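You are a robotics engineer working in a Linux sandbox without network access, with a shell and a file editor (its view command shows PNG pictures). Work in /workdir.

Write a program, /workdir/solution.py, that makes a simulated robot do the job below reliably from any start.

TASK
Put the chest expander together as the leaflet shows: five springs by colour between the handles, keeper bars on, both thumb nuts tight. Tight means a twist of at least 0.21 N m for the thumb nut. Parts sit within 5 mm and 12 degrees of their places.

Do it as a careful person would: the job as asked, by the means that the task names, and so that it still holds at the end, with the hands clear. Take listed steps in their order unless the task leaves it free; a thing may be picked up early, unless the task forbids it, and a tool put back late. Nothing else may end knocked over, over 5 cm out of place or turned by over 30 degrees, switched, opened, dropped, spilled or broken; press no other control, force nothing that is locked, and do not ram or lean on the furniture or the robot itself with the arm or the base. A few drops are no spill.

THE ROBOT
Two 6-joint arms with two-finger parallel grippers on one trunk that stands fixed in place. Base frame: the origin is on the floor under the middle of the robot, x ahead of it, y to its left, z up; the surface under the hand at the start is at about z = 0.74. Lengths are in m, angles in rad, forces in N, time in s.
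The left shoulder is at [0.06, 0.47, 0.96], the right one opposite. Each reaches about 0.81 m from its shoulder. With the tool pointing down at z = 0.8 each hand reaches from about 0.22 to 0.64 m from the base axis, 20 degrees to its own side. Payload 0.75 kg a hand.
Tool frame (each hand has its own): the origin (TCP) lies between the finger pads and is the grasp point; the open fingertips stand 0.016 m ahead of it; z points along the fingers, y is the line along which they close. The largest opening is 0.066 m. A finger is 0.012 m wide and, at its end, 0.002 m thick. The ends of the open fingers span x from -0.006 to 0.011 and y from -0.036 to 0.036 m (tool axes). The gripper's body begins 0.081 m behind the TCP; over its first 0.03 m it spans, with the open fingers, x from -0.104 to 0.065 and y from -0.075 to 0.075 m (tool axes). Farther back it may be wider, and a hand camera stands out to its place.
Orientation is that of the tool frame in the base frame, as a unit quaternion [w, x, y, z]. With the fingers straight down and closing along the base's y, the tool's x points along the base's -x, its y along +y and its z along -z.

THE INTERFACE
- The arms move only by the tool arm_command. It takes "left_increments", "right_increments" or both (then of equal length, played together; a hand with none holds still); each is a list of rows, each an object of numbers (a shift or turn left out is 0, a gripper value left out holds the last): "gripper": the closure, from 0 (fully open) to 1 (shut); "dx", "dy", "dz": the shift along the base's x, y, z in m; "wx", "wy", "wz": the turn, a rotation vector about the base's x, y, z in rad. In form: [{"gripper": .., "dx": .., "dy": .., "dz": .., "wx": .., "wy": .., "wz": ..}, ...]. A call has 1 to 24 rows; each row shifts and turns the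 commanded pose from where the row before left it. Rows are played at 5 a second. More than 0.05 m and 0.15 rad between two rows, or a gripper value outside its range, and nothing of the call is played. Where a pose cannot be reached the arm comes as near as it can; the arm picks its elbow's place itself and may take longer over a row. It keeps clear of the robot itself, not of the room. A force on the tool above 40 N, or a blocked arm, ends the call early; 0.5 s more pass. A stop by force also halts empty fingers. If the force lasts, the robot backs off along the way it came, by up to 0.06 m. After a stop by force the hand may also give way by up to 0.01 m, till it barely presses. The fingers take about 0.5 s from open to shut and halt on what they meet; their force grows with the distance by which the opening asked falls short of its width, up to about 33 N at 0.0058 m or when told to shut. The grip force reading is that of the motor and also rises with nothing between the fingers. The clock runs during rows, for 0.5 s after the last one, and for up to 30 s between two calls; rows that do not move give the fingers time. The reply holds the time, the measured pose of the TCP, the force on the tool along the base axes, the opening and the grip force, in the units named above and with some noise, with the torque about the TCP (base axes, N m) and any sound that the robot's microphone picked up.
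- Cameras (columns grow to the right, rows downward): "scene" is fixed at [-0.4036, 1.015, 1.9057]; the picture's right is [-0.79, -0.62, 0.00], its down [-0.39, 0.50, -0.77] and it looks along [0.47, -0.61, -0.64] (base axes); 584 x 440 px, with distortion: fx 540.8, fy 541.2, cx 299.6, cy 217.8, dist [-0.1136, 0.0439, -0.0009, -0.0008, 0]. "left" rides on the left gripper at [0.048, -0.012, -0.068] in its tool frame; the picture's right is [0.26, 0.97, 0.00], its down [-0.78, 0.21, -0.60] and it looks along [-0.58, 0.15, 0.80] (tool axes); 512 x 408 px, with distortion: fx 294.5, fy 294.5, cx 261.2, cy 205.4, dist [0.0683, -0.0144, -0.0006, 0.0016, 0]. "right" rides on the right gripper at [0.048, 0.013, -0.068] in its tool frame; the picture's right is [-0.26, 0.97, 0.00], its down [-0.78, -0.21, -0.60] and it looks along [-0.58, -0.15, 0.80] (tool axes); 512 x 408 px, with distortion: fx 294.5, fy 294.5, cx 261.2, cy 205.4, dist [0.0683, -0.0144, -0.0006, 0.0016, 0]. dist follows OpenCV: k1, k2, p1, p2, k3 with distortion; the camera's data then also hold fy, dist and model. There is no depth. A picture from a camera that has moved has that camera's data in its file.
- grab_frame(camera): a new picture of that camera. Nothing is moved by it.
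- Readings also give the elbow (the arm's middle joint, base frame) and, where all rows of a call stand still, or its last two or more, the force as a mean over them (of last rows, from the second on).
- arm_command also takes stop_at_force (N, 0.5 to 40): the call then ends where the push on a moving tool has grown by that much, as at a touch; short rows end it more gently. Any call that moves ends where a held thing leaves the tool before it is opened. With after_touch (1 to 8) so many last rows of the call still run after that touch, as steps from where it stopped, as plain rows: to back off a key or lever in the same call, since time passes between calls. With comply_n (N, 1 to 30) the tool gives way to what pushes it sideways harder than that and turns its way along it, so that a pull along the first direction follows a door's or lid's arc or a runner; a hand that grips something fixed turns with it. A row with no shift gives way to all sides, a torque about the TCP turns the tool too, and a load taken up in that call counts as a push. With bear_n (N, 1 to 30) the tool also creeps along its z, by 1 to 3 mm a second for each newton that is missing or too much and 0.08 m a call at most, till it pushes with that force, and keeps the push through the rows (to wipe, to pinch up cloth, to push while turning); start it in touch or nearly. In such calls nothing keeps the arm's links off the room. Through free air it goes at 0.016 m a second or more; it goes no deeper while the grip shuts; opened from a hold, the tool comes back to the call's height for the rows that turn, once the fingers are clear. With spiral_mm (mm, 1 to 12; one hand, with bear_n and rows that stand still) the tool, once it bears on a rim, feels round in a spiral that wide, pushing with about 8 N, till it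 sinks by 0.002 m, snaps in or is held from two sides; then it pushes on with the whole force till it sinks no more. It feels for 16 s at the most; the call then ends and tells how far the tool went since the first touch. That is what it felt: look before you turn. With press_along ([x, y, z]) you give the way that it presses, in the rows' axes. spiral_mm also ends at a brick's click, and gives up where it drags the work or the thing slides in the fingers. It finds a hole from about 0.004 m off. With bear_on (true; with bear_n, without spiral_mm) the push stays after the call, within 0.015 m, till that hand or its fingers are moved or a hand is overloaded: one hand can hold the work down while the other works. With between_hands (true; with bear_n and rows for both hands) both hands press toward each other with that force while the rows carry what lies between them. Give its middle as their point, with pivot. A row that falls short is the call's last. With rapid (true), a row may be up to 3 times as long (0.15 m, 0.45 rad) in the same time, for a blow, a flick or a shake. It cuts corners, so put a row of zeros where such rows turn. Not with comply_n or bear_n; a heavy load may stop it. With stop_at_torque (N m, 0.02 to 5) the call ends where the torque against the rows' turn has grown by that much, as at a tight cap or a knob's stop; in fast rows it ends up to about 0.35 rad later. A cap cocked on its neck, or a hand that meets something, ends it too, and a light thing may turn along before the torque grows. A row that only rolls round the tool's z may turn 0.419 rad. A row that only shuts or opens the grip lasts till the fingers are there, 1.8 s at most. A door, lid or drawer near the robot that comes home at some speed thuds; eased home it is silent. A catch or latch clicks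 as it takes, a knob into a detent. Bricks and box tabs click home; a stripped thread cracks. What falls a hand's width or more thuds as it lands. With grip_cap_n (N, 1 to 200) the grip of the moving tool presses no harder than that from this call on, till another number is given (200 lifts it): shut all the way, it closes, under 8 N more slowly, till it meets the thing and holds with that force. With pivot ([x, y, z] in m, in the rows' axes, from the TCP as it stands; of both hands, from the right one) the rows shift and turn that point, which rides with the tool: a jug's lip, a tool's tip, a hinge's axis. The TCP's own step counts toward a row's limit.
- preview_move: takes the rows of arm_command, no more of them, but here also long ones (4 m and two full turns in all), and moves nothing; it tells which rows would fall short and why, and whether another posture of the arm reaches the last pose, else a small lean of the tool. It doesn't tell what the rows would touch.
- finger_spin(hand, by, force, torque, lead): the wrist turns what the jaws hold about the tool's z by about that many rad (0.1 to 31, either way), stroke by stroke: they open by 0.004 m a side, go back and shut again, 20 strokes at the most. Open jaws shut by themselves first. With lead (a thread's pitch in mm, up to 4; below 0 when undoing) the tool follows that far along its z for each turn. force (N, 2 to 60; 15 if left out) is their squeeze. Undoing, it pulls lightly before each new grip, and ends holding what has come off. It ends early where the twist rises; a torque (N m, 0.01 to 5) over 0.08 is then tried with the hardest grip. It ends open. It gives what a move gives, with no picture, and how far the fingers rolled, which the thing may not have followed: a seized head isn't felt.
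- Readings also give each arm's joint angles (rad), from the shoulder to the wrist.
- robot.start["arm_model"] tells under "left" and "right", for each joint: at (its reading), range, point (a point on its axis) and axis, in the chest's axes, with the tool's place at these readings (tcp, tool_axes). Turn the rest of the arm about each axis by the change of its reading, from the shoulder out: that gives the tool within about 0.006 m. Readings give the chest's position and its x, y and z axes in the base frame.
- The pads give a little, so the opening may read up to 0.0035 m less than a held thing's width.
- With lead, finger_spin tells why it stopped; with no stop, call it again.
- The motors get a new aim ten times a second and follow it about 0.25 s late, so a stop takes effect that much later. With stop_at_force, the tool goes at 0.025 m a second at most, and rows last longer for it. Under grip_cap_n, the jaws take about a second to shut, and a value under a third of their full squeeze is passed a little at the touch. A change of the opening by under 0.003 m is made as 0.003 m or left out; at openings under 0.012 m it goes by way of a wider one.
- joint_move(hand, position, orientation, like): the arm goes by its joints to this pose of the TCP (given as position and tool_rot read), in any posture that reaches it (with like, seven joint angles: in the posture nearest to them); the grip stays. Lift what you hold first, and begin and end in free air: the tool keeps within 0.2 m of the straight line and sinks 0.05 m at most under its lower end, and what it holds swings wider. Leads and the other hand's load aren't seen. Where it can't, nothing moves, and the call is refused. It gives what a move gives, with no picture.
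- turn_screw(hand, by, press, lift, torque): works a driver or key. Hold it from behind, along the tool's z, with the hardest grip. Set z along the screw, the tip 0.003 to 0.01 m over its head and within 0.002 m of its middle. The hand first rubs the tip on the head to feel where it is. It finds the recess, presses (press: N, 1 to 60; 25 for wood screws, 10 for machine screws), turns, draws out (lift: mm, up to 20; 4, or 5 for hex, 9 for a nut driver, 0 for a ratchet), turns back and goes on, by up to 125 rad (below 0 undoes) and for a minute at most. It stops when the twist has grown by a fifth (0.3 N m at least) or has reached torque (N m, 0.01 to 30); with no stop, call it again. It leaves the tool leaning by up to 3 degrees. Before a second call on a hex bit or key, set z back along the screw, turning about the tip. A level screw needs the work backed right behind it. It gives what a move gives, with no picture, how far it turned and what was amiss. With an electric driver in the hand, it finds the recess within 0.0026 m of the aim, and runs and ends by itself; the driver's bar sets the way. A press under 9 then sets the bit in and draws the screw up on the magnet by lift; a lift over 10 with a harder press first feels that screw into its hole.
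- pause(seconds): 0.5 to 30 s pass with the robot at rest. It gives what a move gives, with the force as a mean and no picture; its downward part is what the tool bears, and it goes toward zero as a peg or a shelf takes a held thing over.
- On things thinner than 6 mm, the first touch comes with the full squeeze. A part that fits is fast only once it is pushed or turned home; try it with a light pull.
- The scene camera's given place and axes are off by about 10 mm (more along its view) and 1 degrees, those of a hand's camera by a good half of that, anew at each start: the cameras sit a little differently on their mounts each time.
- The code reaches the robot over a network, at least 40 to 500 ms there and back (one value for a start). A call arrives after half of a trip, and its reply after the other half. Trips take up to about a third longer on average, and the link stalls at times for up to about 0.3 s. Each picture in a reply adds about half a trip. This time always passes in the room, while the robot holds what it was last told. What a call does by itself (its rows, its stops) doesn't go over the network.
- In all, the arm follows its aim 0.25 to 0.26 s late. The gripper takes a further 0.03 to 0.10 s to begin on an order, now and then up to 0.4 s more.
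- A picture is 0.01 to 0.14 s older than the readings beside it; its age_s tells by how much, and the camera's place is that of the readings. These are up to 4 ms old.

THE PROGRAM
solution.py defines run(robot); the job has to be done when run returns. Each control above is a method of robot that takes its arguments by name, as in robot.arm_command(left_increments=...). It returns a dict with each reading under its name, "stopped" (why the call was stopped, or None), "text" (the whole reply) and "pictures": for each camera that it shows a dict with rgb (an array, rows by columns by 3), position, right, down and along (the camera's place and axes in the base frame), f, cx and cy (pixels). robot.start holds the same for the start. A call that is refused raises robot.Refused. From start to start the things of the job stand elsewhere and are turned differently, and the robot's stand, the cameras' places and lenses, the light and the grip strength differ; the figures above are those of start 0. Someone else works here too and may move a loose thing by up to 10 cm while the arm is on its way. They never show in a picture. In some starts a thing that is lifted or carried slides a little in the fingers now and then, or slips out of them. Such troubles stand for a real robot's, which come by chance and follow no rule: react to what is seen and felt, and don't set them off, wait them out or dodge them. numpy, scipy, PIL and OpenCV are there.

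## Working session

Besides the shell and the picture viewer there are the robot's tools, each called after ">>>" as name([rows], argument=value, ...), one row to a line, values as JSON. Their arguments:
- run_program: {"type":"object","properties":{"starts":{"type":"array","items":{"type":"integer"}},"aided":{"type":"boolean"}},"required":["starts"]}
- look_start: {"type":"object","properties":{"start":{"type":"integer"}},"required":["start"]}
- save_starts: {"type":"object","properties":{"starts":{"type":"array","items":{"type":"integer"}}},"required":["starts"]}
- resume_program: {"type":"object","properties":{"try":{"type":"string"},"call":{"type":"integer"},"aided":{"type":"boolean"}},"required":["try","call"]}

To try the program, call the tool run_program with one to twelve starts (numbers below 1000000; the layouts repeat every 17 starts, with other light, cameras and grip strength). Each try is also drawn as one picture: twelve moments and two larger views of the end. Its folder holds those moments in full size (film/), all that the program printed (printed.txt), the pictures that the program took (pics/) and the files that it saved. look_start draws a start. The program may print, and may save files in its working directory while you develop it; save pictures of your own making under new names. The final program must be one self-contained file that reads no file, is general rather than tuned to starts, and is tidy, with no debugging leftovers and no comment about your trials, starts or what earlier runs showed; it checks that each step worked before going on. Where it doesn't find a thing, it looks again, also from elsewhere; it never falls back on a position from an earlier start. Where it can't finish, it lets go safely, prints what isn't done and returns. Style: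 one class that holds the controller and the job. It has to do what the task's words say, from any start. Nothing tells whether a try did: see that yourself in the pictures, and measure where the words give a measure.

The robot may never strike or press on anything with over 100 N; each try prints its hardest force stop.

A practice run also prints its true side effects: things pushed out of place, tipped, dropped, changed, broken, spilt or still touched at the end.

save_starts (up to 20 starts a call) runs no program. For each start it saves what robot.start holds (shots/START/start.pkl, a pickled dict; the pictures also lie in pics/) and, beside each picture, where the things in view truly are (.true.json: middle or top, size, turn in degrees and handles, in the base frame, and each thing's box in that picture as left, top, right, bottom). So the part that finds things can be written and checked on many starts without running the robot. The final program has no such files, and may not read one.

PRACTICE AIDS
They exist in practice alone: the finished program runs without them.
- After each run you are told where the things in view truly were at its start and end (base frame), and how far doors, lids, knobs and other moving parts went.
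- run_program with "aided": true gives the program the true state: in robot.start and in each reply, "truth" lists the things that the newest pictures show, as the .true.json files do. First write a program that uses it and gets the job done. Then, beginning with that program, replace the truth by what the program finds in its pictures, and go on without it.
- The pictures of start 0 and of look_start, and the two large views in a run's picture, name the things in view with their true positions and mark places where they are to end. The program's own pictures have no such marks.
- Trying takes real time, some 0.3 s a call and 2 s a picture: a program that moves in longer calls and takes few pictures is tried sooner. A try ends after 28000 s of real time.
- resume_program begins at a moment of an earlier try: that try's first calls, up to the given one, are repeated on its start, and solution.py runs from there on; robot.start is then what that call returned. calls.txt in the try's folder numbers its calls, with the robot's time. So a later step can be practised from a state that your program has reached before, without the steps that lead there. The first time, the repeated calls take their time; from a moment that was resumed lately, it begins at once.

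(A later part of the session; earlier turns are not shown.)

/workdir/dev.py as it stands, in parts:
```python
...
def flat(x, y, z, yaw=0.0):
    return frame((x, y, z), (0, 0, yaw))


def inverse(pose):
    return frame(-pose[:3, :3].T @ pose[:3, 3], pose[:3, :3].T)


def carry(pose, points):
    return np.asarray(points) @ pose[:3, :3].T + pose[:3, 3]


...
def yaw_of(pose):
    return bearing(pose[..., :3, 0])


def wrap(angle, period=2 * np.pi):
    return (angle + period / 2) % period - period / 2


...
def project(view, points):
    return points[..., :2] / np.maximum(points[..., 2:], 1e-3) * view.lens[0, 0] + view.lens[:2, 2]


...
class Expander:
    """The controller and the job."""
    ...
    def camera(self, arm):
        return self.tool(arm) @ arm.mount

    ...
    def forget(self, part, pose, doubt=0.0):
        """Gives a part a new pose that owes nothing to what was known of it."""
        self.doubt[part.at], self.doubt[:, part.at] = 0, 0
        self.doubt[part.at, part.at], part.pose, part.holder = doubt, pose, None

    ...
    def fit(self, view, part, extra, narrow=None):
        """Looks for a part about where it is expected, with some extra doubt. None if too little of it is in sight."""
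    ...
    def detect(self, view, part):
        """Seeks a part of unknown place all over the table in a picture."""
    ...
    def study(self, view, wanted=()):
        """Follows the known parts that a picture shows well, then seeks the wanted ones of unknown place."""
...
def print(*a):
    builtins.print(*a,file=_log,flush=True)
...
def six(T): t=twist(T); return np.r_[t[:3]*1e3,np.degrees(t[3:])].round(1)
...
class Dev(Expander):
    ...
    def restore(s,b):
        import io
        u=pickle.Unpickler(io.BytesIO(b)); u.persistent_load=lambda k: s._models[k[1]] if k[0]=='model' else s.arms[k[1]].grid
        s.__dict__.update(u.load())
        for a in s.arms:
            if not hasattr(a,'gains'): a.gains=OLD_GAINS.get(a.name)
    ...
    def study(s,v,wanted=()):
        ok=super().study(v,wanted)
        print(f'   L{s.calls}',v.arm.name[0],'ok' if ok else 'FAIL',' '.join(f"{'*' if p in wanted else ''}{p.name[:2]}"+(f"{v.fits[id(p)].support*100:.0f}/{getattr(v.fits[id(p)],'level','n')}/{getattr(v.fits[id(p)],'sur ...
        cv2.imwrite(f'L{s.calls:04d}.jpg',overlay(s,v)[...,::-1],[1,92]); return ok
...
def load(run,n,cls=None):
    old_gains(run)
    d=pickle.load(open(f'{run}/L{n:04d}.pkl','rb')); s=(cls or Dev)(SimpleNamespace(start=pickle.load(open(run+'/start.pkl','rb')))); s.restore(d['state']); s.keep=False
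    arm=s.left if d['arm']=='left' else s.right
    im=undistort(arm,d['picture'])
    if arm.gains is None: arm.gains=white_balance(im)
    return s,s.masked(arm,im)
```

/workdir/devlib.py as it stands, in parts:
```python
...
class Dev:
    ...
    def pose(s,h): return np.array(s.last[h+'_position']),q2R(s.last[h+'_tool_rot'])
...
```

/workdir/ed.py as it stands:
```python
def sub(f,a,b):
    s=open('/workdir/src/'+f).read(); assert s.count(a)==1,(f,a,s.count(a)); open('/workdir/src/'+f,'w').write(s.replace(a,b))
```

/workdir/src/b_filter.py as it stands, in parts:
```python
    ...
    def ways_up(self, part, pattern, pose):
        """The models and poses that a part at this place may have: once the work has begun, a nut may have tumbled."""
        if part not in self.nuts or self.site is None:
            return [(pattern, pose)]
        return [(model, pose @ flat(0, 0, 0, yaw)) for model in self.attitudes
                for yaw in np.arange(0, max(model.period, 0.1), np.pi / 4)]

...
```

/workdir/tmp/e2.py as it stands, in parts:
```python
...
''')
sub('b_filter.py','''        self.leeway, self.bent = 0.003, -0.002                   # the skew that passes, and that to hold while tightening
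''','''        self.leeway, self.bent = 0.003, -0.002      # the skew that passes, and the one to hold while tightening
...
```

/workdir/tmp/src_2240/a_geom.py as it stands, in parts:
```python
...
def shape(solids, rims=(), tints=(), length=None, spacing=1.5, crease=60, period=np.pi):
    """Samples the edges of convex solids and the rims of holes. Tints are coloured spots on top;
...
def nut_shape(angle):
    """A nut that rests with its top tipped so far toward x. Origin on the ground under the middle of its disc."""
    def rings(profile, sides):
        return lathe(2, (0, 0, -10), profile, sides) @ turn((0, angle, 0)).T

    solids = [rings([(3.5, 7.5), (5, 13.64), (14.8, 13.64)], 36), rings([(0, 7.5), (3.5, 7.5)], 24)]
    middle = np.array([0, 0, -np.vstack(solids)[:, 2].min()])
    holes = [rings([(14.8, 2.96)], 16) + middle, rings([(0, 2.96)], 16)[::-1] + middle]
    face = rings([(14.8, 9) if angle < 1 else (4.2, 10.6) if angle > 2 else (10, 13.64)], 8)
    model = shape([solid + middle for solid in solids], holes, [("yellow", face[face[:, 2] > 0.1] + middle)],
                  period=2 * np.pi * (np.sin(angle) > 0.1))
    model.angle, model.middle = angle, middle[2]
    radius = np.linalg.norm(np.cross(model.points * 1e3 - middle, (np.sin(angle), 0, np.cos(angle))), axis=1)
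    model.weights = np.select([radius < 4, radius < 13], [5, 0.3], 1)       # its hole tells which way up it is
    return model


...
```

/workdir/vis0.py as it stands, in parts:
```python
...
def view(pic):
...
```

View /workdir/tmp/m.png

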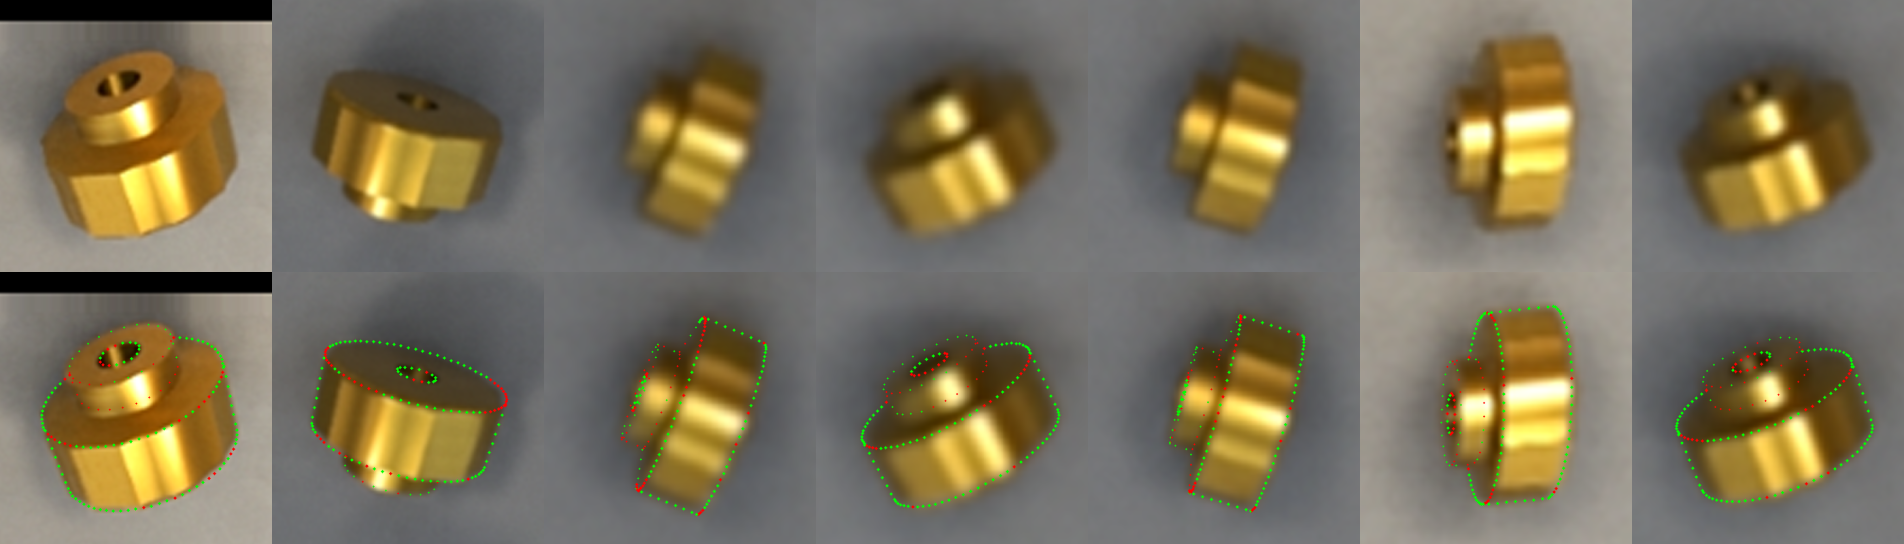

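```bash
cd /workdir; sed -n 440,462p src/a_geom.py; grep -n "^HUES\|^TINTS\|^SENSES" -A1 src/a_geom.py; cat > t75.py <<'E'
import sys,builtins,dev
from dev import *
dev.print=lambda *a: None
P=builtins.print
class N(Dev):
    def note(s,view,part,fit,lead):
        if np.linalg.norm(part.pose[:2,3]-(0.407,0.039))<0.03 and abs(part.model.angle-1.57)<0.1: P('    ',part.model.angle,six(part.pose),fit and (six(s.camera(view.arm)@fit.pose),'sup %.2f lik %.2f tint %.2f share %.2f lead %.2f'%(fit.support,fit.likeness,fit.tint,fit.share,lead)))
for n in (1248,1254,1321):
    s,v=load('runs/041_start286',n,N); nut=s.nuts[0]; s.forget(nut,None); Expander.study(s,v,[nut])
    P(n,nut.pose is not None and (six(nut.pose),nut.model.angle,round(v.fits[id(nut)].likeness,2)))
E
OMP_NUM_THREADS=1 python3 t75.py
```

```text
    rows, columns = cues.shape[1:]
    padded = np.pad(cues, ((0, 0), (pad, pad), (pad, pad)), constant_values=0.25)
    best, heading = np.zeros((2, rows, columns), np.float32)
    for yaw in np.arange(0, max(model.period, 0.01), np.radians(4)):
        rotation = turn((0, 0, yaw))
        runs = model.runs[chosen] @ rotation.T
        layers = np.r_[sense_of(np.c_[-runs[:, 1], runs[:, 0]]), SENSES + model.tints]
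        total = np.zeros((rows, columns), np.float32)
        for layer, weight, (x, y, _) in zip(layers, weights, np.rint(probes @ rotation.T / pitch).astype(int) + pad):
            total += weight * padded[layer, y:y + rows, x:x + columns]
        heading[total > best] = yaw
        best = np.maximum(best, total)
    return best, heading


# -------------------------------------------------------------------------------- kinematics

def chain(arm, joints):
    """The tool's pose at these joint angles, and the twist that each joint gives it."""
    pose, pivots, axes = np.eye(4), [], []
    for point, axis, rotation in zip(arm.points, arm.axes, turn(arm.axes * (joints - arm.zero)[:, None])):
        pivots.append(carry(pose, point))
        axes.append(pose[:3, :3] @ axis)
20:SENSES = 8                          # edge directions that are told apart
21:HUES = {"orange": (28, 7), "yellow": (47, 10), "blue": (218, 18), "red": (2, 11)}       # and their spread, in degrees
22:TINTS = list(HUES) + ["dark", "steel", "pale"]
23-TIP = np.array([0.004, 0, 0.016])   # the middle between the fingertips in the tool frame
     1.5707963267948966 [405.  38. 747.   0.   0.   0.] (array([402.5,  41.1, 740.7,  -0.1,  -0.1,   0. ]), 'sup 0.34 lik 0.34 tint 0.74 share 0.92 lead 0.79')
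     1.5707963267948966 [405.  38. 747.   0.   0.  45.] (array([408.3,  39.6, 739.4,   0.5,  -1. ,  58.5]), 'sup 0.65 lik 0.65 tint 0.77 share 0.93 lead 0.79')
     1.5707963267948966 [405.  38. 747.   0.   0.  90.] (array([398.7,  44.1, 748.7,  -0.4,   0.1,  86.3]), 'sup 0.21 lik 0.21 tint 0.68 share 1.00 lead 0.79')
     1.5707963267948966 [405.  38. 747.   0.   0. 135.] (array([408.5,  40. , 747.8,   0.6,  -0.1, 132.4]), 'sup 0.46 lik 0.46 tint 0.71 share 0.85 lead 0.79')
     1.5707963267948966 [405.  38. 747.   0.   0. 180.] (array([403.8,  41. , 739.7,  -0.4,   0.2, 178.9]), 'sup 0.30 lik 0.23 tint 0.74 share 0.84 lead 0.79')
     1.5707963267948966 [ 405.   38.  747.   -0.   -0. -135.] (array([ 398.6,   37.1,  749.7,    1. ,    0.3, -138.2]), 'sup 0.34 lik 0.34 tint 0.70 share 0.90 lead 0.79')
     1.5707963267948966 [405.  38. 747.  -0.  -0. -90.] (array([ 396. ,   41.9,  752.1,   -0.5,   -0.8, -101.4]), 'sup 0.27 lik 0.17 tint 0.71 share 0.94 lead 0.79')
     1.5707963267948966 [405.  38. 747.   0.   0. -45.] (array([408. ,  36.7, 739.6,  -0.4,  -1. , -45.4]), 'sup 0.32 lik 0.32 tint 0.52 share 0.90 lead 0.79')
1248 False
     1.5707963267948966 [405.  41. 747.   0.   0.   0.] (array([404.3,  42.5, 741.8,  -0.1,  -0.3,   0.1]), 'sup 0.25 lik 0.24 tint 0.74 share 0.93 lead 0.79')
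     1.5707963267948966 [405.  41. 747.   0.   0.  45.] (array([404. ,  41.2, 745.2,   0.1,  -0.5,  51. ]), 'sup 0.42 lik 0.42 tint 0.90 share 0.92 lead 0.79')
     1.5707963267948966 [405.  41. 747.   0.   0.  90.] (array([402.9,  43.4, 739.3,  -0.6,   0.5,  81.3]), 'sup 0.29 lik 0.29 tint 0.94 share 0.95 lead 0.79')
     1.5707963267948966 [405.  41. 747.   0.   0. 135.] (array([410.2,  39.9, 743.5,   0.8,  -0.3, 132.6]), 'sup 0.41 lik 0.41 tint 0.71 share 0.85 lead 0.79')
     1.5707963267948966 [405.  41. 747.   0.   0. 180.] (array([408.1,  39.9, 730.8,  -0.6,  -0. , 179.3]), 'sup 0.31 lik 0.31 tint 0.73 share 0.84 lead 0.79')
     1.5707963267948966 [ 405.   41.  747.   -0.   -0. -135.] (array([ 402.7,   41.4,  742.1,    0.6,    0.1, -138.1]), 'sup 0.30 lik 0.26 tint 0.93 share 0.86 lead 0.79')
     1.5707963267948966 [405.  41. 747.  -0.  -0. -90.] (array([404.1,  39.8, 734.5,  -0.1,  -0.3, -97.3]), 'sup 0.23 lik 0.23 tint 0.93 share 0.94 lead 0.79')
     1.5707963267948966 [405.  41. 747.   0.   0. -45.] (array([411.6,  35.6, 728. ,  -0.2,  -0.9, -45.1]), 'sup 0.36 lik 0.36 tint 0.49 share 0.93 lead 0.79')
1254 False
     1.5707963267948966 [405.  38. 747.   0.   0.   0.] (array([402.7,  35.5, 742.5,   0.1,   0. ,   3.1]), 'sup 0.31 lik 0.31 tint 0.81 share 0.89 lead 0.87')
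     1.5707963267948966 [405.  38. 747.   0.   0.  45.] (array([403.4,  34.9, 747.1,  -0.2,   0.4,  47.4]), 'sup 0.37 lik 0.37 tint 0.87 share 0.93 lead 0.87')
     1.5707963267948966 [405.  38. 747.   0.   0.  90.] (array([408.6,  39.3, 732.7,   0.5,  -0.5,  87.6]), 'sup 0.37 lik 0.37 tint 0.88 share 0.91 lead 0.87')
     1.5707963267948966 [405.  38. 747.   0.   0. 135.] (array([408.8,  35.4, 735.7,   0.9,  -0.5, 136.6]), 'sup 0.41 lik 0.41 tint 0.88 share 0.94 lead 0.87')
     1.5707963267948966 [405.  38. 747.   0.   0. 180.] (array([ 403.8,   33.9,  747.7,   -1.2,    0.2, -178.7]), 'sup 0.25 lik 0.21 tint 0.78 share 0.85 lead 0.87')
     1.5707963267948966 [ 405.   38.  747.   -0.   -0. -135.] (array([ 407.7,   38.4,  735.6,    0.6,    0.3, -131.9]), 'sup 0.43 lik 0.40 tint 0.87 share 0.84 lead 0.87')
     1.5707963267948966 [405.  38. 747.  -0.  -0. -90.] (array([406.9,  36.4, 738.4,  -1.1,  -1.1, -97.3]), 'sup 0.41 lik 0.41 tint 0.89 share 0.85 lead 0.87')
     1.5707963267948966 [405.  38. 747.   0.   0. -45.] (array([409.2,  34.1, 737. ,   0.2,   0.2, -41.1]), 'sup 0.37 lik 0.36 tint 0.87 share 0.91 lead 0.87')
1321 False
```

```bash
cd /workdir; cat > t76.py <<'E'
# list pictures with a tumbled nut in view
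import sys,builtins,dev,glob,re
from dev import *
dev.print=lambda *a: None
P=builtins.print
out=[]
for run in sorted(glob.glob('runs/041_*'))+['runs/040_start295']:
    ns=sorted(int(f[-8:-4]) for f in glob.glob(run+'/L*.pkl'))
    ns=[n for n in ns if n>200]
    s=Dev(SimpleNamespace(start=pickle.load(open(run+'/start.pkl','rb'))))
    rows=[]
    for n in ns:
        d=pickle.load(open(f'{run}/L{n:04d}.pkl','rb')); s.restore(d['state']); arm=s.left if d['arm']=='left' else s.right
        rows.append((n,s.camera(arm),arm.lens,[(q.at.start,None if q.pose is None else q.pose.copy(),q.model.angle,bool(q.holder),q.missing) for q in s.nuts]))
    for i,(n,cam,lens,nuts) in enumerate(rows):
        for at,pose,angle,held,missing in nuts:
            if held: continue
            # the next state with a pose
            nxt=None
            for r in rows[i+1:i+30]:
                q=[q for q in r[3] if q[0]==at][0]
                if q[3]: break
                if q[1] is not None and not q[4]: nxt=q; break
            if not nxt or not 0.1<nxt[2]<3: continue
            p=carry(inverse(cam),nxt[1][:3,3]+(0,0,0.012)); u=p[:2]/p[2]*lens[0,0]+lens[:2,2]
            if p[2]>0.1 and p[2]<0.4 and 30<u[0]<480 and 30<u[1]<200: out.append((run,n,at,nxt[1],nxt[2],p[2]))
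pickle.dump(out,open('tmp/tumbled.pkl','wb')); P(len(out))
from collections import Counter
P(Counter((o[0][-3:],round(o[4],1)) for o in out))
E
OMP_NUM_THREADS=1 python3 t76.py
```

```text
108
Counter({('286', 1.6): 57, ('290', 1.6): 11, ('291', 1.6): 10, ('281', 1.6): 6, ('286', 0.7): 5, ('288', 1.6): 5, ('277', 1.6): 4, ('292', 0.7): 4, ('277', 0.7): 3, ('279', 1.6): 3})
```

```bash
cd /workdir; cat > t77.py <<'E'
import sys,builtins,dev,time
from dev import *
from multiprocessing import Pool
dev.print=lambda *a: None
P=builtins.print
items=pickle.load(open('tmp/tumbled.pkl','rb'))
def one(it):
    run,n,at,pose,angle,dist=it
    s,v=load(run,n); nut=[q for q in s.nuts if q.at.start==at][0]; s.forget(nut,None); nut.model=s.attitudes[0]
    Expander.study(s,v,[]); t=time.time(); s.detect(v,nut); t=time.time()-t
    if nut.pose is None: return 'miss',t,0
    if np.linalg.norm((nut.pose-pose)[:2,3])>0.015: return 'FALSE',t,v.fits[id(nut)].support
    if nut.model.angle!=angle or abs(wrap(yaw_of(nut.pose)-yaw_of(pose)))>0.4: return 'att%.1f'%nut.model.angle,t,v.fits[id(nut)].support
    return 'ok',t,v.fits[id(nut)].support
with Pool(2) as p: res=p.map(one,items)
from collections import Counter
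P(Counter(r[0] for r in res),'time',np.mean([r[1] for r in res]),max(r[1] for r in res))
P(' '.join(f"{it[0][-3:]}:{it[1]}:{it[4]:.1f}:{r[0]}" for it,r in zip(items,res) if r[0]!='ok'))
pickle.dump(res,open('tmp/res77.pkl','wb'))
E
time OMP_NUM_THREADS=1 python3 t77.py
```

```text
Counter({'miss': 40, 'ok': 39, 'att1.6': 19, 'att0.7': 4, 'att0.0': 4, 'FALSE': 2}) time 1.269399294146785 4.2220001220703125
277:254:0.7:FALSE 277:270:0.7:att0.7 277:273:0.7:att0.0 277:552:1.6:miss 277:555:1.6:miss 281:405:1.6:att1.6 281:910:1.6:att1.6 281:916:1.6:att1.6 286:536:1.6:miss 286:539:1.6:miss 286:542:1.6:miss 286:545:1.6:att1.6 286:548:1.6:miss 286:584:1.6:att1.6 286:590:1.6:att1.6 286:603:1.6:miss 286:606:0.7:att1.6 286:610:0.7:miss 286:612:0.7:miss 286:615:0.7:att1.6 286:618:0.7:miss 286:629:1.6:miss 286:631:1.6:miss 286:634:1.6:miss 286:643:1.6:att1.6 286:726:1.6:miss 286:835:1.6:miss 286:841:1.6:miss 286:847:1.6:miss 286:853:1.6:miss 286:964:1.6:miss 286:982:1.6:miss 286:989:1.6:att1.6 286:1010:1.6:miss 286:1022:1.6:att1.6 286:1028:1.6:miss 286:1052:1.6:miss 286:1064:1.6:att1.6 286:1070:1.6:miss 286:1092:1.6:miss 286:1104:1.6:att1.6 286:1110:1.6:miss 286:1117:1.6:att1.6 286:1138:1.6:att1.6 286:1144:1.6:miss 286:1166:1.6:miss 286:1178:1.6:att1.6 286:1184:1.6:miss 286:1206:1.6:att1.6 286:1212:1.6:miss 286:1240:1.6:miss 288:557:1.6:miss 288:560:1.6:att1.6 290:593:1.6:att1.6 290:613:1.6:miss 290:621:1.6:miss 290:638:1.6:att0.7 290:648:1.6:FALSE 290:764:1.6:miss 291:539:1.6:miss 291:542:1.6:miss 291:545:1.6:att0.7 291:548:1.6:miss 291:551:1.6:miss 291:560:1.6:miss 291:584:1.6:att0.7 292:359:0.7:att0.0 292:377:0.7:att0.0 292:379:0.7:att0.0
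real	1m46.196s
user	3m17.576s
sys	0m3.299s
```

```bash
cd /workdir; cat > t78.py <<'E'
import sys,builtins,dev,time
from dev import *
dev.print=lambda *a: None
P=builtins.print
items=pickle.load(open('tmp/tumbled.pkl','rb')); res=pickle.load(open('tmp/res77.pkl','rb'))
tiles=[]
for k,((run,n,at,pose,angle,dist),r) in enumerate(zip(items,res)):
    s,v=load(run,n); T=inverse(s.camera(v.arm))@pose
    c=project(v,carry(T,np.array([0,0,0.012]))); rad=0.026*294/dist; z=140/(2*rad)
    M=np.array([[z,0,-(c[0]-rad)*z],[0,z,-(c[1]-rad)*z]]); im=cv2.warpAffine(v.image.clip(0,255).astype(np.uint8),M,(140,140),flags=cv2.INTER_CUBIC)
    cv2.putText(im,f"{k} {angle:.1f} {r[0]}",(2,11),0,0.42,(0,255,0) if r[0]=='ok' else (255,80,255),1); tiles.append(im)
while len(tiles)%14: tiles.append(tiles[0]*0)
cv2.imwrite('tmp/m.png',np.vstack([np.hstack(tiles[i:i+14]) for i in range(0,len(tiles),14)])[...,::-1])
E
OMP_NUM_THREADS=1 python3 t78.py
```

```text
(no output)
```

View /workdir/tmp/m.png

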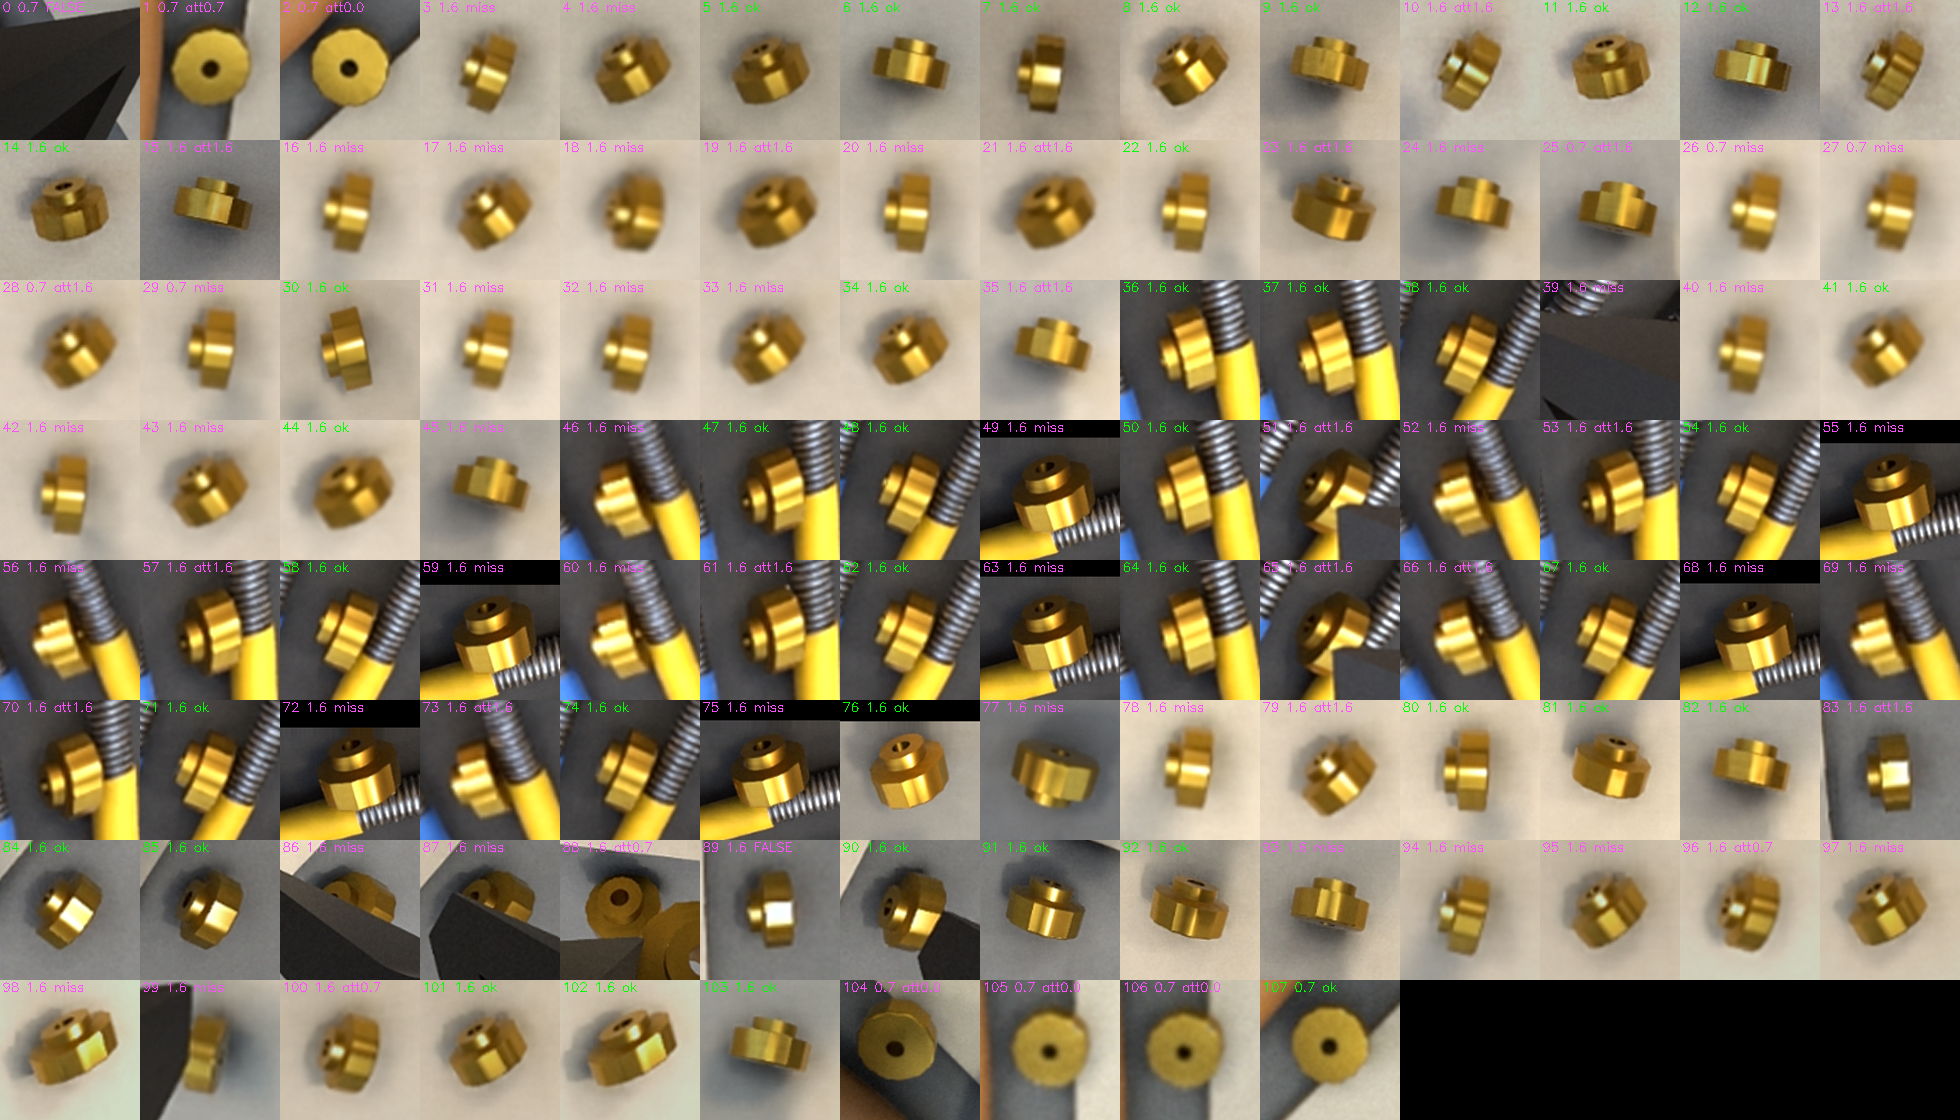

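```bash
cd /workdir; sed -n 85,189p src/a_geom.py
```

```text
# ------------------------------------------------------------------------------- part models

def box(xs, ys, zs, bevel=0.0):
    ranges = np.array([xs, ys, zs], float)
    inner = ranges + [bevel, -bevel]
    return np.array([corner for k in range(3) for corner in itertools.product(
        *[ranges[i] if i == k else inner[i] for i in range(3)])])


def lathe(axis, centre, profile, sides=24):
    """Rings about a coordinate axis, given as (place along it, radius)."""
    angle = np.arange(sides) * 2 * np.pi / sides
    rings = [np.c_[np.full(sides, at), radius * np.cos(angle), radius * np.sin(angle)] for at, radius in profile]
    return np.roll(np.vstack(rings), axis, axis=1) + centre


def shape(solids, rims=(), tints=(), length=None, spacing=1.5, crease=60, period=np.pi):
    """Samples the edges of convex solids and the rims of holes. Tints are coloured spots on top;
    the period is the turn after which the thing looks alike, 0 for a round one."""
    edges, planes = [], []
    for corners in solids:
        corners = np.unique(corners, axis=0) * 1e-3
        hull = ConvexHull(corners)
        normals = hull.equations[:, :3]
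        planes.append(np.unique(hull.equations.round(6), axis=0))
        for i, k in np.argwhere(hull.neighbors > np.arange(len(normals))[:, None]):
            first, second = normals[i], normals[hull.neighbors[i, k]]
            if first @ second < 0.9998:
                edges.append((*corners[np.delete(hull.simplices[i], k)], first, second, first + second,
                              first @ second < np.cos(np.radians(crease))))
    for ring in rims:
        ring, up = ring * 1e-3, np.cross(ring[1] - ring[0], ring[2] - ring[1])
        edges += [(a, b, up, up, ring.mean(0) - a, True) for a, b in zip(ring, np.roll(ring, 1, axis=0))]
    samples = []
    for a, b, *rest in edges:
        count = max(1, round(np.linalg.norm(b - a) * 1e3 / spacing))
        samples += [(a + (b - a) * (k + 0.5) / count, (b - a) / count, *rest) for k in range(count)]
    points, runs, first, second, outward, sharp = map(np.array, zip(*samples))
    weights = np.ones(len(points))
    if length is not None:
        weights[np.abs(runs[:, length]) < 0.95 * np.linalg.norm(runs, axis=1)] = 2.5
    spots = [(*spot, TINTS.index(tint)) for tint, places in tints for spot in places]
    spots = np.array(spots, float).reshape(-1, 4)
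    return SimpleNamespace(points=points, runs=runs, first=first, second=second, outward=outward, sharp=sharp,
                           weights=weights, trust=weights, planes=planes, period=period, angle=0, low=points.min(0),
                           high=points.max(0), spots=spots[:, :3] * 1e-3, tints=spots[:, 3].astype(int))


def handle_shape(barred=False):
    """Origin under the stud, x toward the springs, y along the bar; with or without its keeper bar."""
    solids = [box((-11.6, 11.6), (-71.7, 71.7), (0, 10), 0.8),
              lathe(1, (-85.15, 0, 13.25), [(-60.9, 10.5), (-35, 12.55), (0, 12.87), (35, 12.55), (60.9, 10.5)]),
              lathe(2, (0, 0, 0), [(10, 2.9), (32, 2.9), (33, 2.1)], 16)]
    if barred:
        solids.append(box((-10, 10), (-70, 70), (12.5, 21.5)))
    else:
        solids += [lathe(2, (0, y, 0), [(10, 2.6), (20.3, 2.6), (21.8, 1.7)], 16) for y in (-56, -28, 28, 56)]
    holes = [lathe(2, (0, y, 0), [(21.5, 3.32)], 16) for y in (-56, -28, 28, 56) if barred]
    for side in (1, -1):
        solids.append(lathe(1, (-85.15, 0, 13.25), [(side * 60.9, 12.73), (side * 71, 12.73)]))
        solids.append(np.array([(x, side * y, z) for y in (61.4, 70.6)
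                                for x, z in ((-10.6, 0.5), (-10.6, 9.67), (-77, 22.35), (-77, 1))]))
    dark = [(-7, y, 10.1) for y in range(-60, 61, 20)] + [(x, y, 9 - x / 5) for x in (-30, -60) for y in (-66, 66)]
    steel = [(x, y, 21.5) for x in (-5, 5) for y in range(-42, 43, 28) if barred]
    orange = [(-85, y, 26.2) for y in range(-50, 51, 10)]
    model = shape(solids, holes, [("orange", orange), ("dark", dark), ("steel", steel)], period=2 * np.pi)
    if barred:
        model.trust = np.where((model.points[:, 2] > 0.012) & (model.points[:, 0] > -0.0102), 0.15, 1)     # it has play
    return model


def spring_shape(colour):
    """Origin in the middle, x along the spring, the eyes level."""
    solids, rims = [lathe(0, (0, 0, 0), [(-35, 7.5), (35, 7.5)])], []
    for end in (1, -1):
        solids += [lathe(0, (0, 0, 0), [(end * 35, 6.43), (end * 96.35, 6.43), (end * 103.4, 2.6)]),
                   lathe(2, (end * 120, 0, 0), [(-1.25, 8), (1.25, 8)]),
                   box(sorted((end * 103.4, end * 112.6)), (-3.1, 3.1), (-1.25, 1.25))]
        rims.append(lathe(2, (end * 120, 0, 0), [(1.25, 4.2)], 16))
    model = shape(solids, rims, [(colour, [(x, 0, 7.5) for x in range(-30, 31, 6)])], length=0)
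    x, y, z = np.abs(model.points.T) * 1e3
    model.weights[(x > 35.1) & (x < 103.5)] = 0.15                          # the ribbed coils have no clear outline
    model.weights[(x > 103.5) & (model.points[:, 2] < 1e-3)] = 0            # only the eyes' upper faces stand out
    model.weights[(x > 103.3) & (x < 113) & (y < 3)] = 0                    # no seams where the solids meet
    model.weights[(x > 34.9) & (x < 35.1) & (np.hypot(y, z) < 7)] = 0
    return model


def keeper_shape(on_side):
    """Origin under the middle, y along the bar, which lies flat or stands on its narrow side."""
    if on_side:
        x, z, rims = 4.5, 20, [lathe(0, (0, 0, 10), [(side * 4.5, 3.32)], 16)[::side] for side in (1, -1)]
    else:
        x, z, rims = 10, 9, [lathe(2, (0, 0, 0), [(9, 3.32)], 16)]
    holes = [rim + (0, y, 0) for rim in rims for y in range(-56, 57, 28)]
    steel = [(side * x / 2, y, z) for side in (1, -1) for y in range(-42, 43, 28)]
    model = shape([box((-x, x), (-70, 70), (0, z))], holes, [("steel", steel)], length=1)
    if on_side:                                                             # its sides mirror the table
        _, y, z = np.abs(model.points.T) * 1e3
        model.angle, model.weights = np.pi / 2, np.select([z < 0.1, (z > 19.9) & (y > 69.9)], [0.05, 6], 1)
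        model.trust = model.weights
    return model
```

```bash
cd /workdir; cp -r src tmp/src_0140; cat > t79.py <<'E'
import pickle,numpy as np
from dev import *
items=pickle.load(open('tmp/tumbled.pkl','rb')); out=[]
for k,it in enumerate(items):
    it=list(it)
    if k in (0,39,86,87,88,1,2,104,105,106,107,99,90,51,65): continue
    if 25<=k<=29: it[3],it[4]=items[30][3],items[30][4]
    if k in (55,56,59,60,61,62,63,64,68,69,70,71,72,73,26,27,31,32,33,34): continue
    y=np.degrees(yaw_of(it[3]))
    if y<-90: it[3]=it[3]@flat(0,0,0,np.pi)
    out.append(tuple(it)); print(k,round(np.degrees(yaw_of(it[3]))),end=' | ')
pickle.dump(out,open('tmp/tumbled2.pkl','wb')); print(len(out))
E
python3 t79.py >/dev/null 2>&1; python3 - <<'E'
import pickle,numpy as np
o=pickle.load(open('/workdir/tmp/tumbled2.pkl','rb')); print(len(o),[(x[0][-3:],x[1],round(np.degrees(np.arctan2(x[3][1,0],x[3][0,0])))) for x in o])
E
sed -i "s#tmp/tumbled.pkl#tmp/tumbled2.pkl#" t77.py t78.py; time OMP_NUM_THREADS=1 python3 t77.py
```

```text
Traceback (most recent call last):
  File "<stdin>", line 2, in <module>
FileNotFoundError: [Errno 2] No such file or directory: '/workdir/tmp/tumbled2.pkl'
Traceback (most recent call last):
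  File "/workdir/t77.py", line 6, in <module>
    items=pickle.load(open('tmp/tumbled2.pkl','rb'))
                      ~~~~^^^^^^^^^^^^^^^^^^^^^^^^^
FileNotFoundError: [Errno 2] No such file or directory: 'tmp/tumbled2.pkl'

real	0m0.429s
user	0m0.376s
sys	0m0.052s
```

```bash
cd /workdir; sed -i 's/^from dev import \*/from dev import flat,yaw_of/' t79.py; python3 t79.py; time OMP_NUM_THREADS=1 python3 t77.py
```

```text
3 63 | 4 63 | 5 63 | 6 63 | 7 78 | 8 78 | 9 77 | 10 53 | 11 53 | 12 53 | 13 53 | 14 53 | 15 53 | 16 72 | 17 72 | 18 72 | 19 72 | 20 72 | 21 72 | 22 72 | 23 71 | 24 73 | 25 74 | 28 74 | 29 74 | 30 74 | 35 73 | 36 77 | 37 77 | 38 77 | 40 75 | 41 75 | 42 75 | 43 75 | 44 75 | 45 74 | 46 76 | 47 76 | 48 76 | 49 77 | 50 77 | 52 77 | 53 77 | 54 77 | 57 77 | 58 77 | 66 78 | 67 78 | 74 77 | 75 76 | 76 61 | 77 59 | 78 75 | 79 75 | 80 75 | 81 76 | 82 76 | 83 92 | 84 92 | 85 92 | 89 91 | 91 91 | 92 74 | 93 74 | 94 70 | 95 70 | 96 70 | 97 70 | 98 70 | 100 70 | 101 70 | 102 70 | 103 70 | 73
Counter({'ok': 34, 'miss': 23, 'att1.6': 13, 'att0.7': 2, 'FALSE': 1}) time 1.1381091026410664 4.2979395389556885
277:552:1.6:miss 277:555:1.6:miss 281:405:1.6:att1.6 281:910:1.6:att1.6 281:916:1.6:att1.6 286:536:1.6:miss 286:539:1.6:miss 286:542:1.6:miss 286:548:1.6:miss 286:587:1.6:att1.6 286:603:1.6:miss 286:606:1.6:att1.6 286:618:1.6:miss 286:643:1.6:att1.6 286:835:1.6:miss 286:841:1.6:miss 286:847:1.6:miss 286:853:1.6:miss 286:964:1.6:miss 286:976:1.6:att1.6 286:979:1.6:att1.6 286:982:1.6:miss 286:1010:1.6:miss 286:1022:1.6:att1.6 286:1064:1.6:att1.6 286:1138:1.6:att1.6 286:1212:1.6:miss 286:1240:1.6:miss 288:557:1.6:miss 288:563:1.6:att1.6 290:593:1.6:att1.6 290:648:1.6:FALSE 290:764:1.6:miss 291:539:1.6:miss 291:542:1.6:miss 291:545:1.6:att0.7 291:548:1.6:miss 291:551:1.6:miss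 291:584:1.6:att0.7
real	1m5.582s
user	2m3.935s
sys	0m2.384s
```

```bash
cd /workdir; python3 - <<'E'
import sys; sys.path.insert(0,'/workdir')
from ed import sub
sub('a_geom.py','''    solids = [rings([(3.5, 7.5), (5, 13.64), (14.8, 13.64)], 36), rings([(0, 7.5), (3.5, 7.5)], 24)]
''','''    solids = [rings([(5, 13.64), (14.8, 13.64)], 36), rings([(0, 7.5), (5, 7.5)], 24)]
''')
sub('a_geom.py','''    face = rings([(14.8, 9) if angle < 1 else (4.2, 10.6) if angle > 2 else (10, 13.64)], 8)
    model = shape([solid + middle for solid in solids], holes, [("yellow", face[face[:, 2] > 0.1] + middle)],
                  period=2 * np.pi * (np.sin(angle) > 0.1))
''','''    on_rim = 1 < angle < 2
    face = rings([(2, 7.5), (7, 13.64), (13, 13.64)], 12) if on_rim else rings([(14.8, 9) if angle < 1 else (5, 10.6)], 8)
    model = shape([solid + middle for solid in solids], holes, [("yellow", face[face[:, 2] > 0.1] + middle)],
                  period=2 * np.pi * (np.sin(angle) > 0.1))
''')
sub('a_geom.py','''    model.weights = np.select([radius < 4, radius < 13], [5, 0.3], 1)       # its hole tells which way up it is
''','''    model.weights = np.select([radius < 4, radius < 13], [1, 1.5] if on_rim else [5, 0.3], 1)       # its hole tells which way up it is
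''')
E
python3 build.py; time OMP_NUM_THREADS=1 python3 t77.py
```

```text
Counter({'ok': 57, 'miss': 10, 'att1.6': 4, 'att0.7': 1, 'FALSE': 1}) time 1.0680346880873588 4.414574861526489
277:552:1.6:miss 277:561:1.6:att0.7 286:539:1.6:miss 286:542:1.6:miss 286:545:1.6:att1.6 286:584:1.6:att1.6 286:590:1.6:miss 286:603:1.6:miss 286:615:1.6:miss 286:850:1.6:att1.6 286:853:1.6:miss 286:964:1.6:miss 286:1010:1.6:miss 286:1022:1.6:att1.6 286:1138:1.6:miss 290:648:1.6:FALSE
real	1m0.243s
user	1m55.556s
sys	0m2.013s
```

```bash
cd /workdir; python3 - <<'E'
import sys; sys.path.insert(0,'/workdir')
from ed import sub
sub('b_filter.py','''for yaw in np.arange(0, max(model.period, 0.1), np.pi / 4)]''','''for yaw in np.arange(0, max(model.period, 0.1), np.pi / (8 if model.angle > 1 else 4))]''')
E
python3 build.py; time OMP_NUM_THREADS=1 python3 t77.py; OMP_NUM_THREADS=1 python3 t78.py
```

```text
Counter({'ok': 61, 'att1.6': 7, 'miss': 4, 'FALSE': 1}) time 1.4831286195206315 5.890245676040649
286:542:1.6:miss 286:545:1.6:att1.6 286:584:1.6:att1.6 286:590:1.6:att1.6 286:603:1.6:miss 286:850:1.6:att1.6 286:853:1.6:miss 286:964:1.6:att1.6 286:1010:1.6:att1.6 286:1022:1.6:att1.6 286:1138:1.6:miss 290:648:1.6:FALSE
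real	1m16.688s
user	2m24.854s
sys	0m2.252s
```

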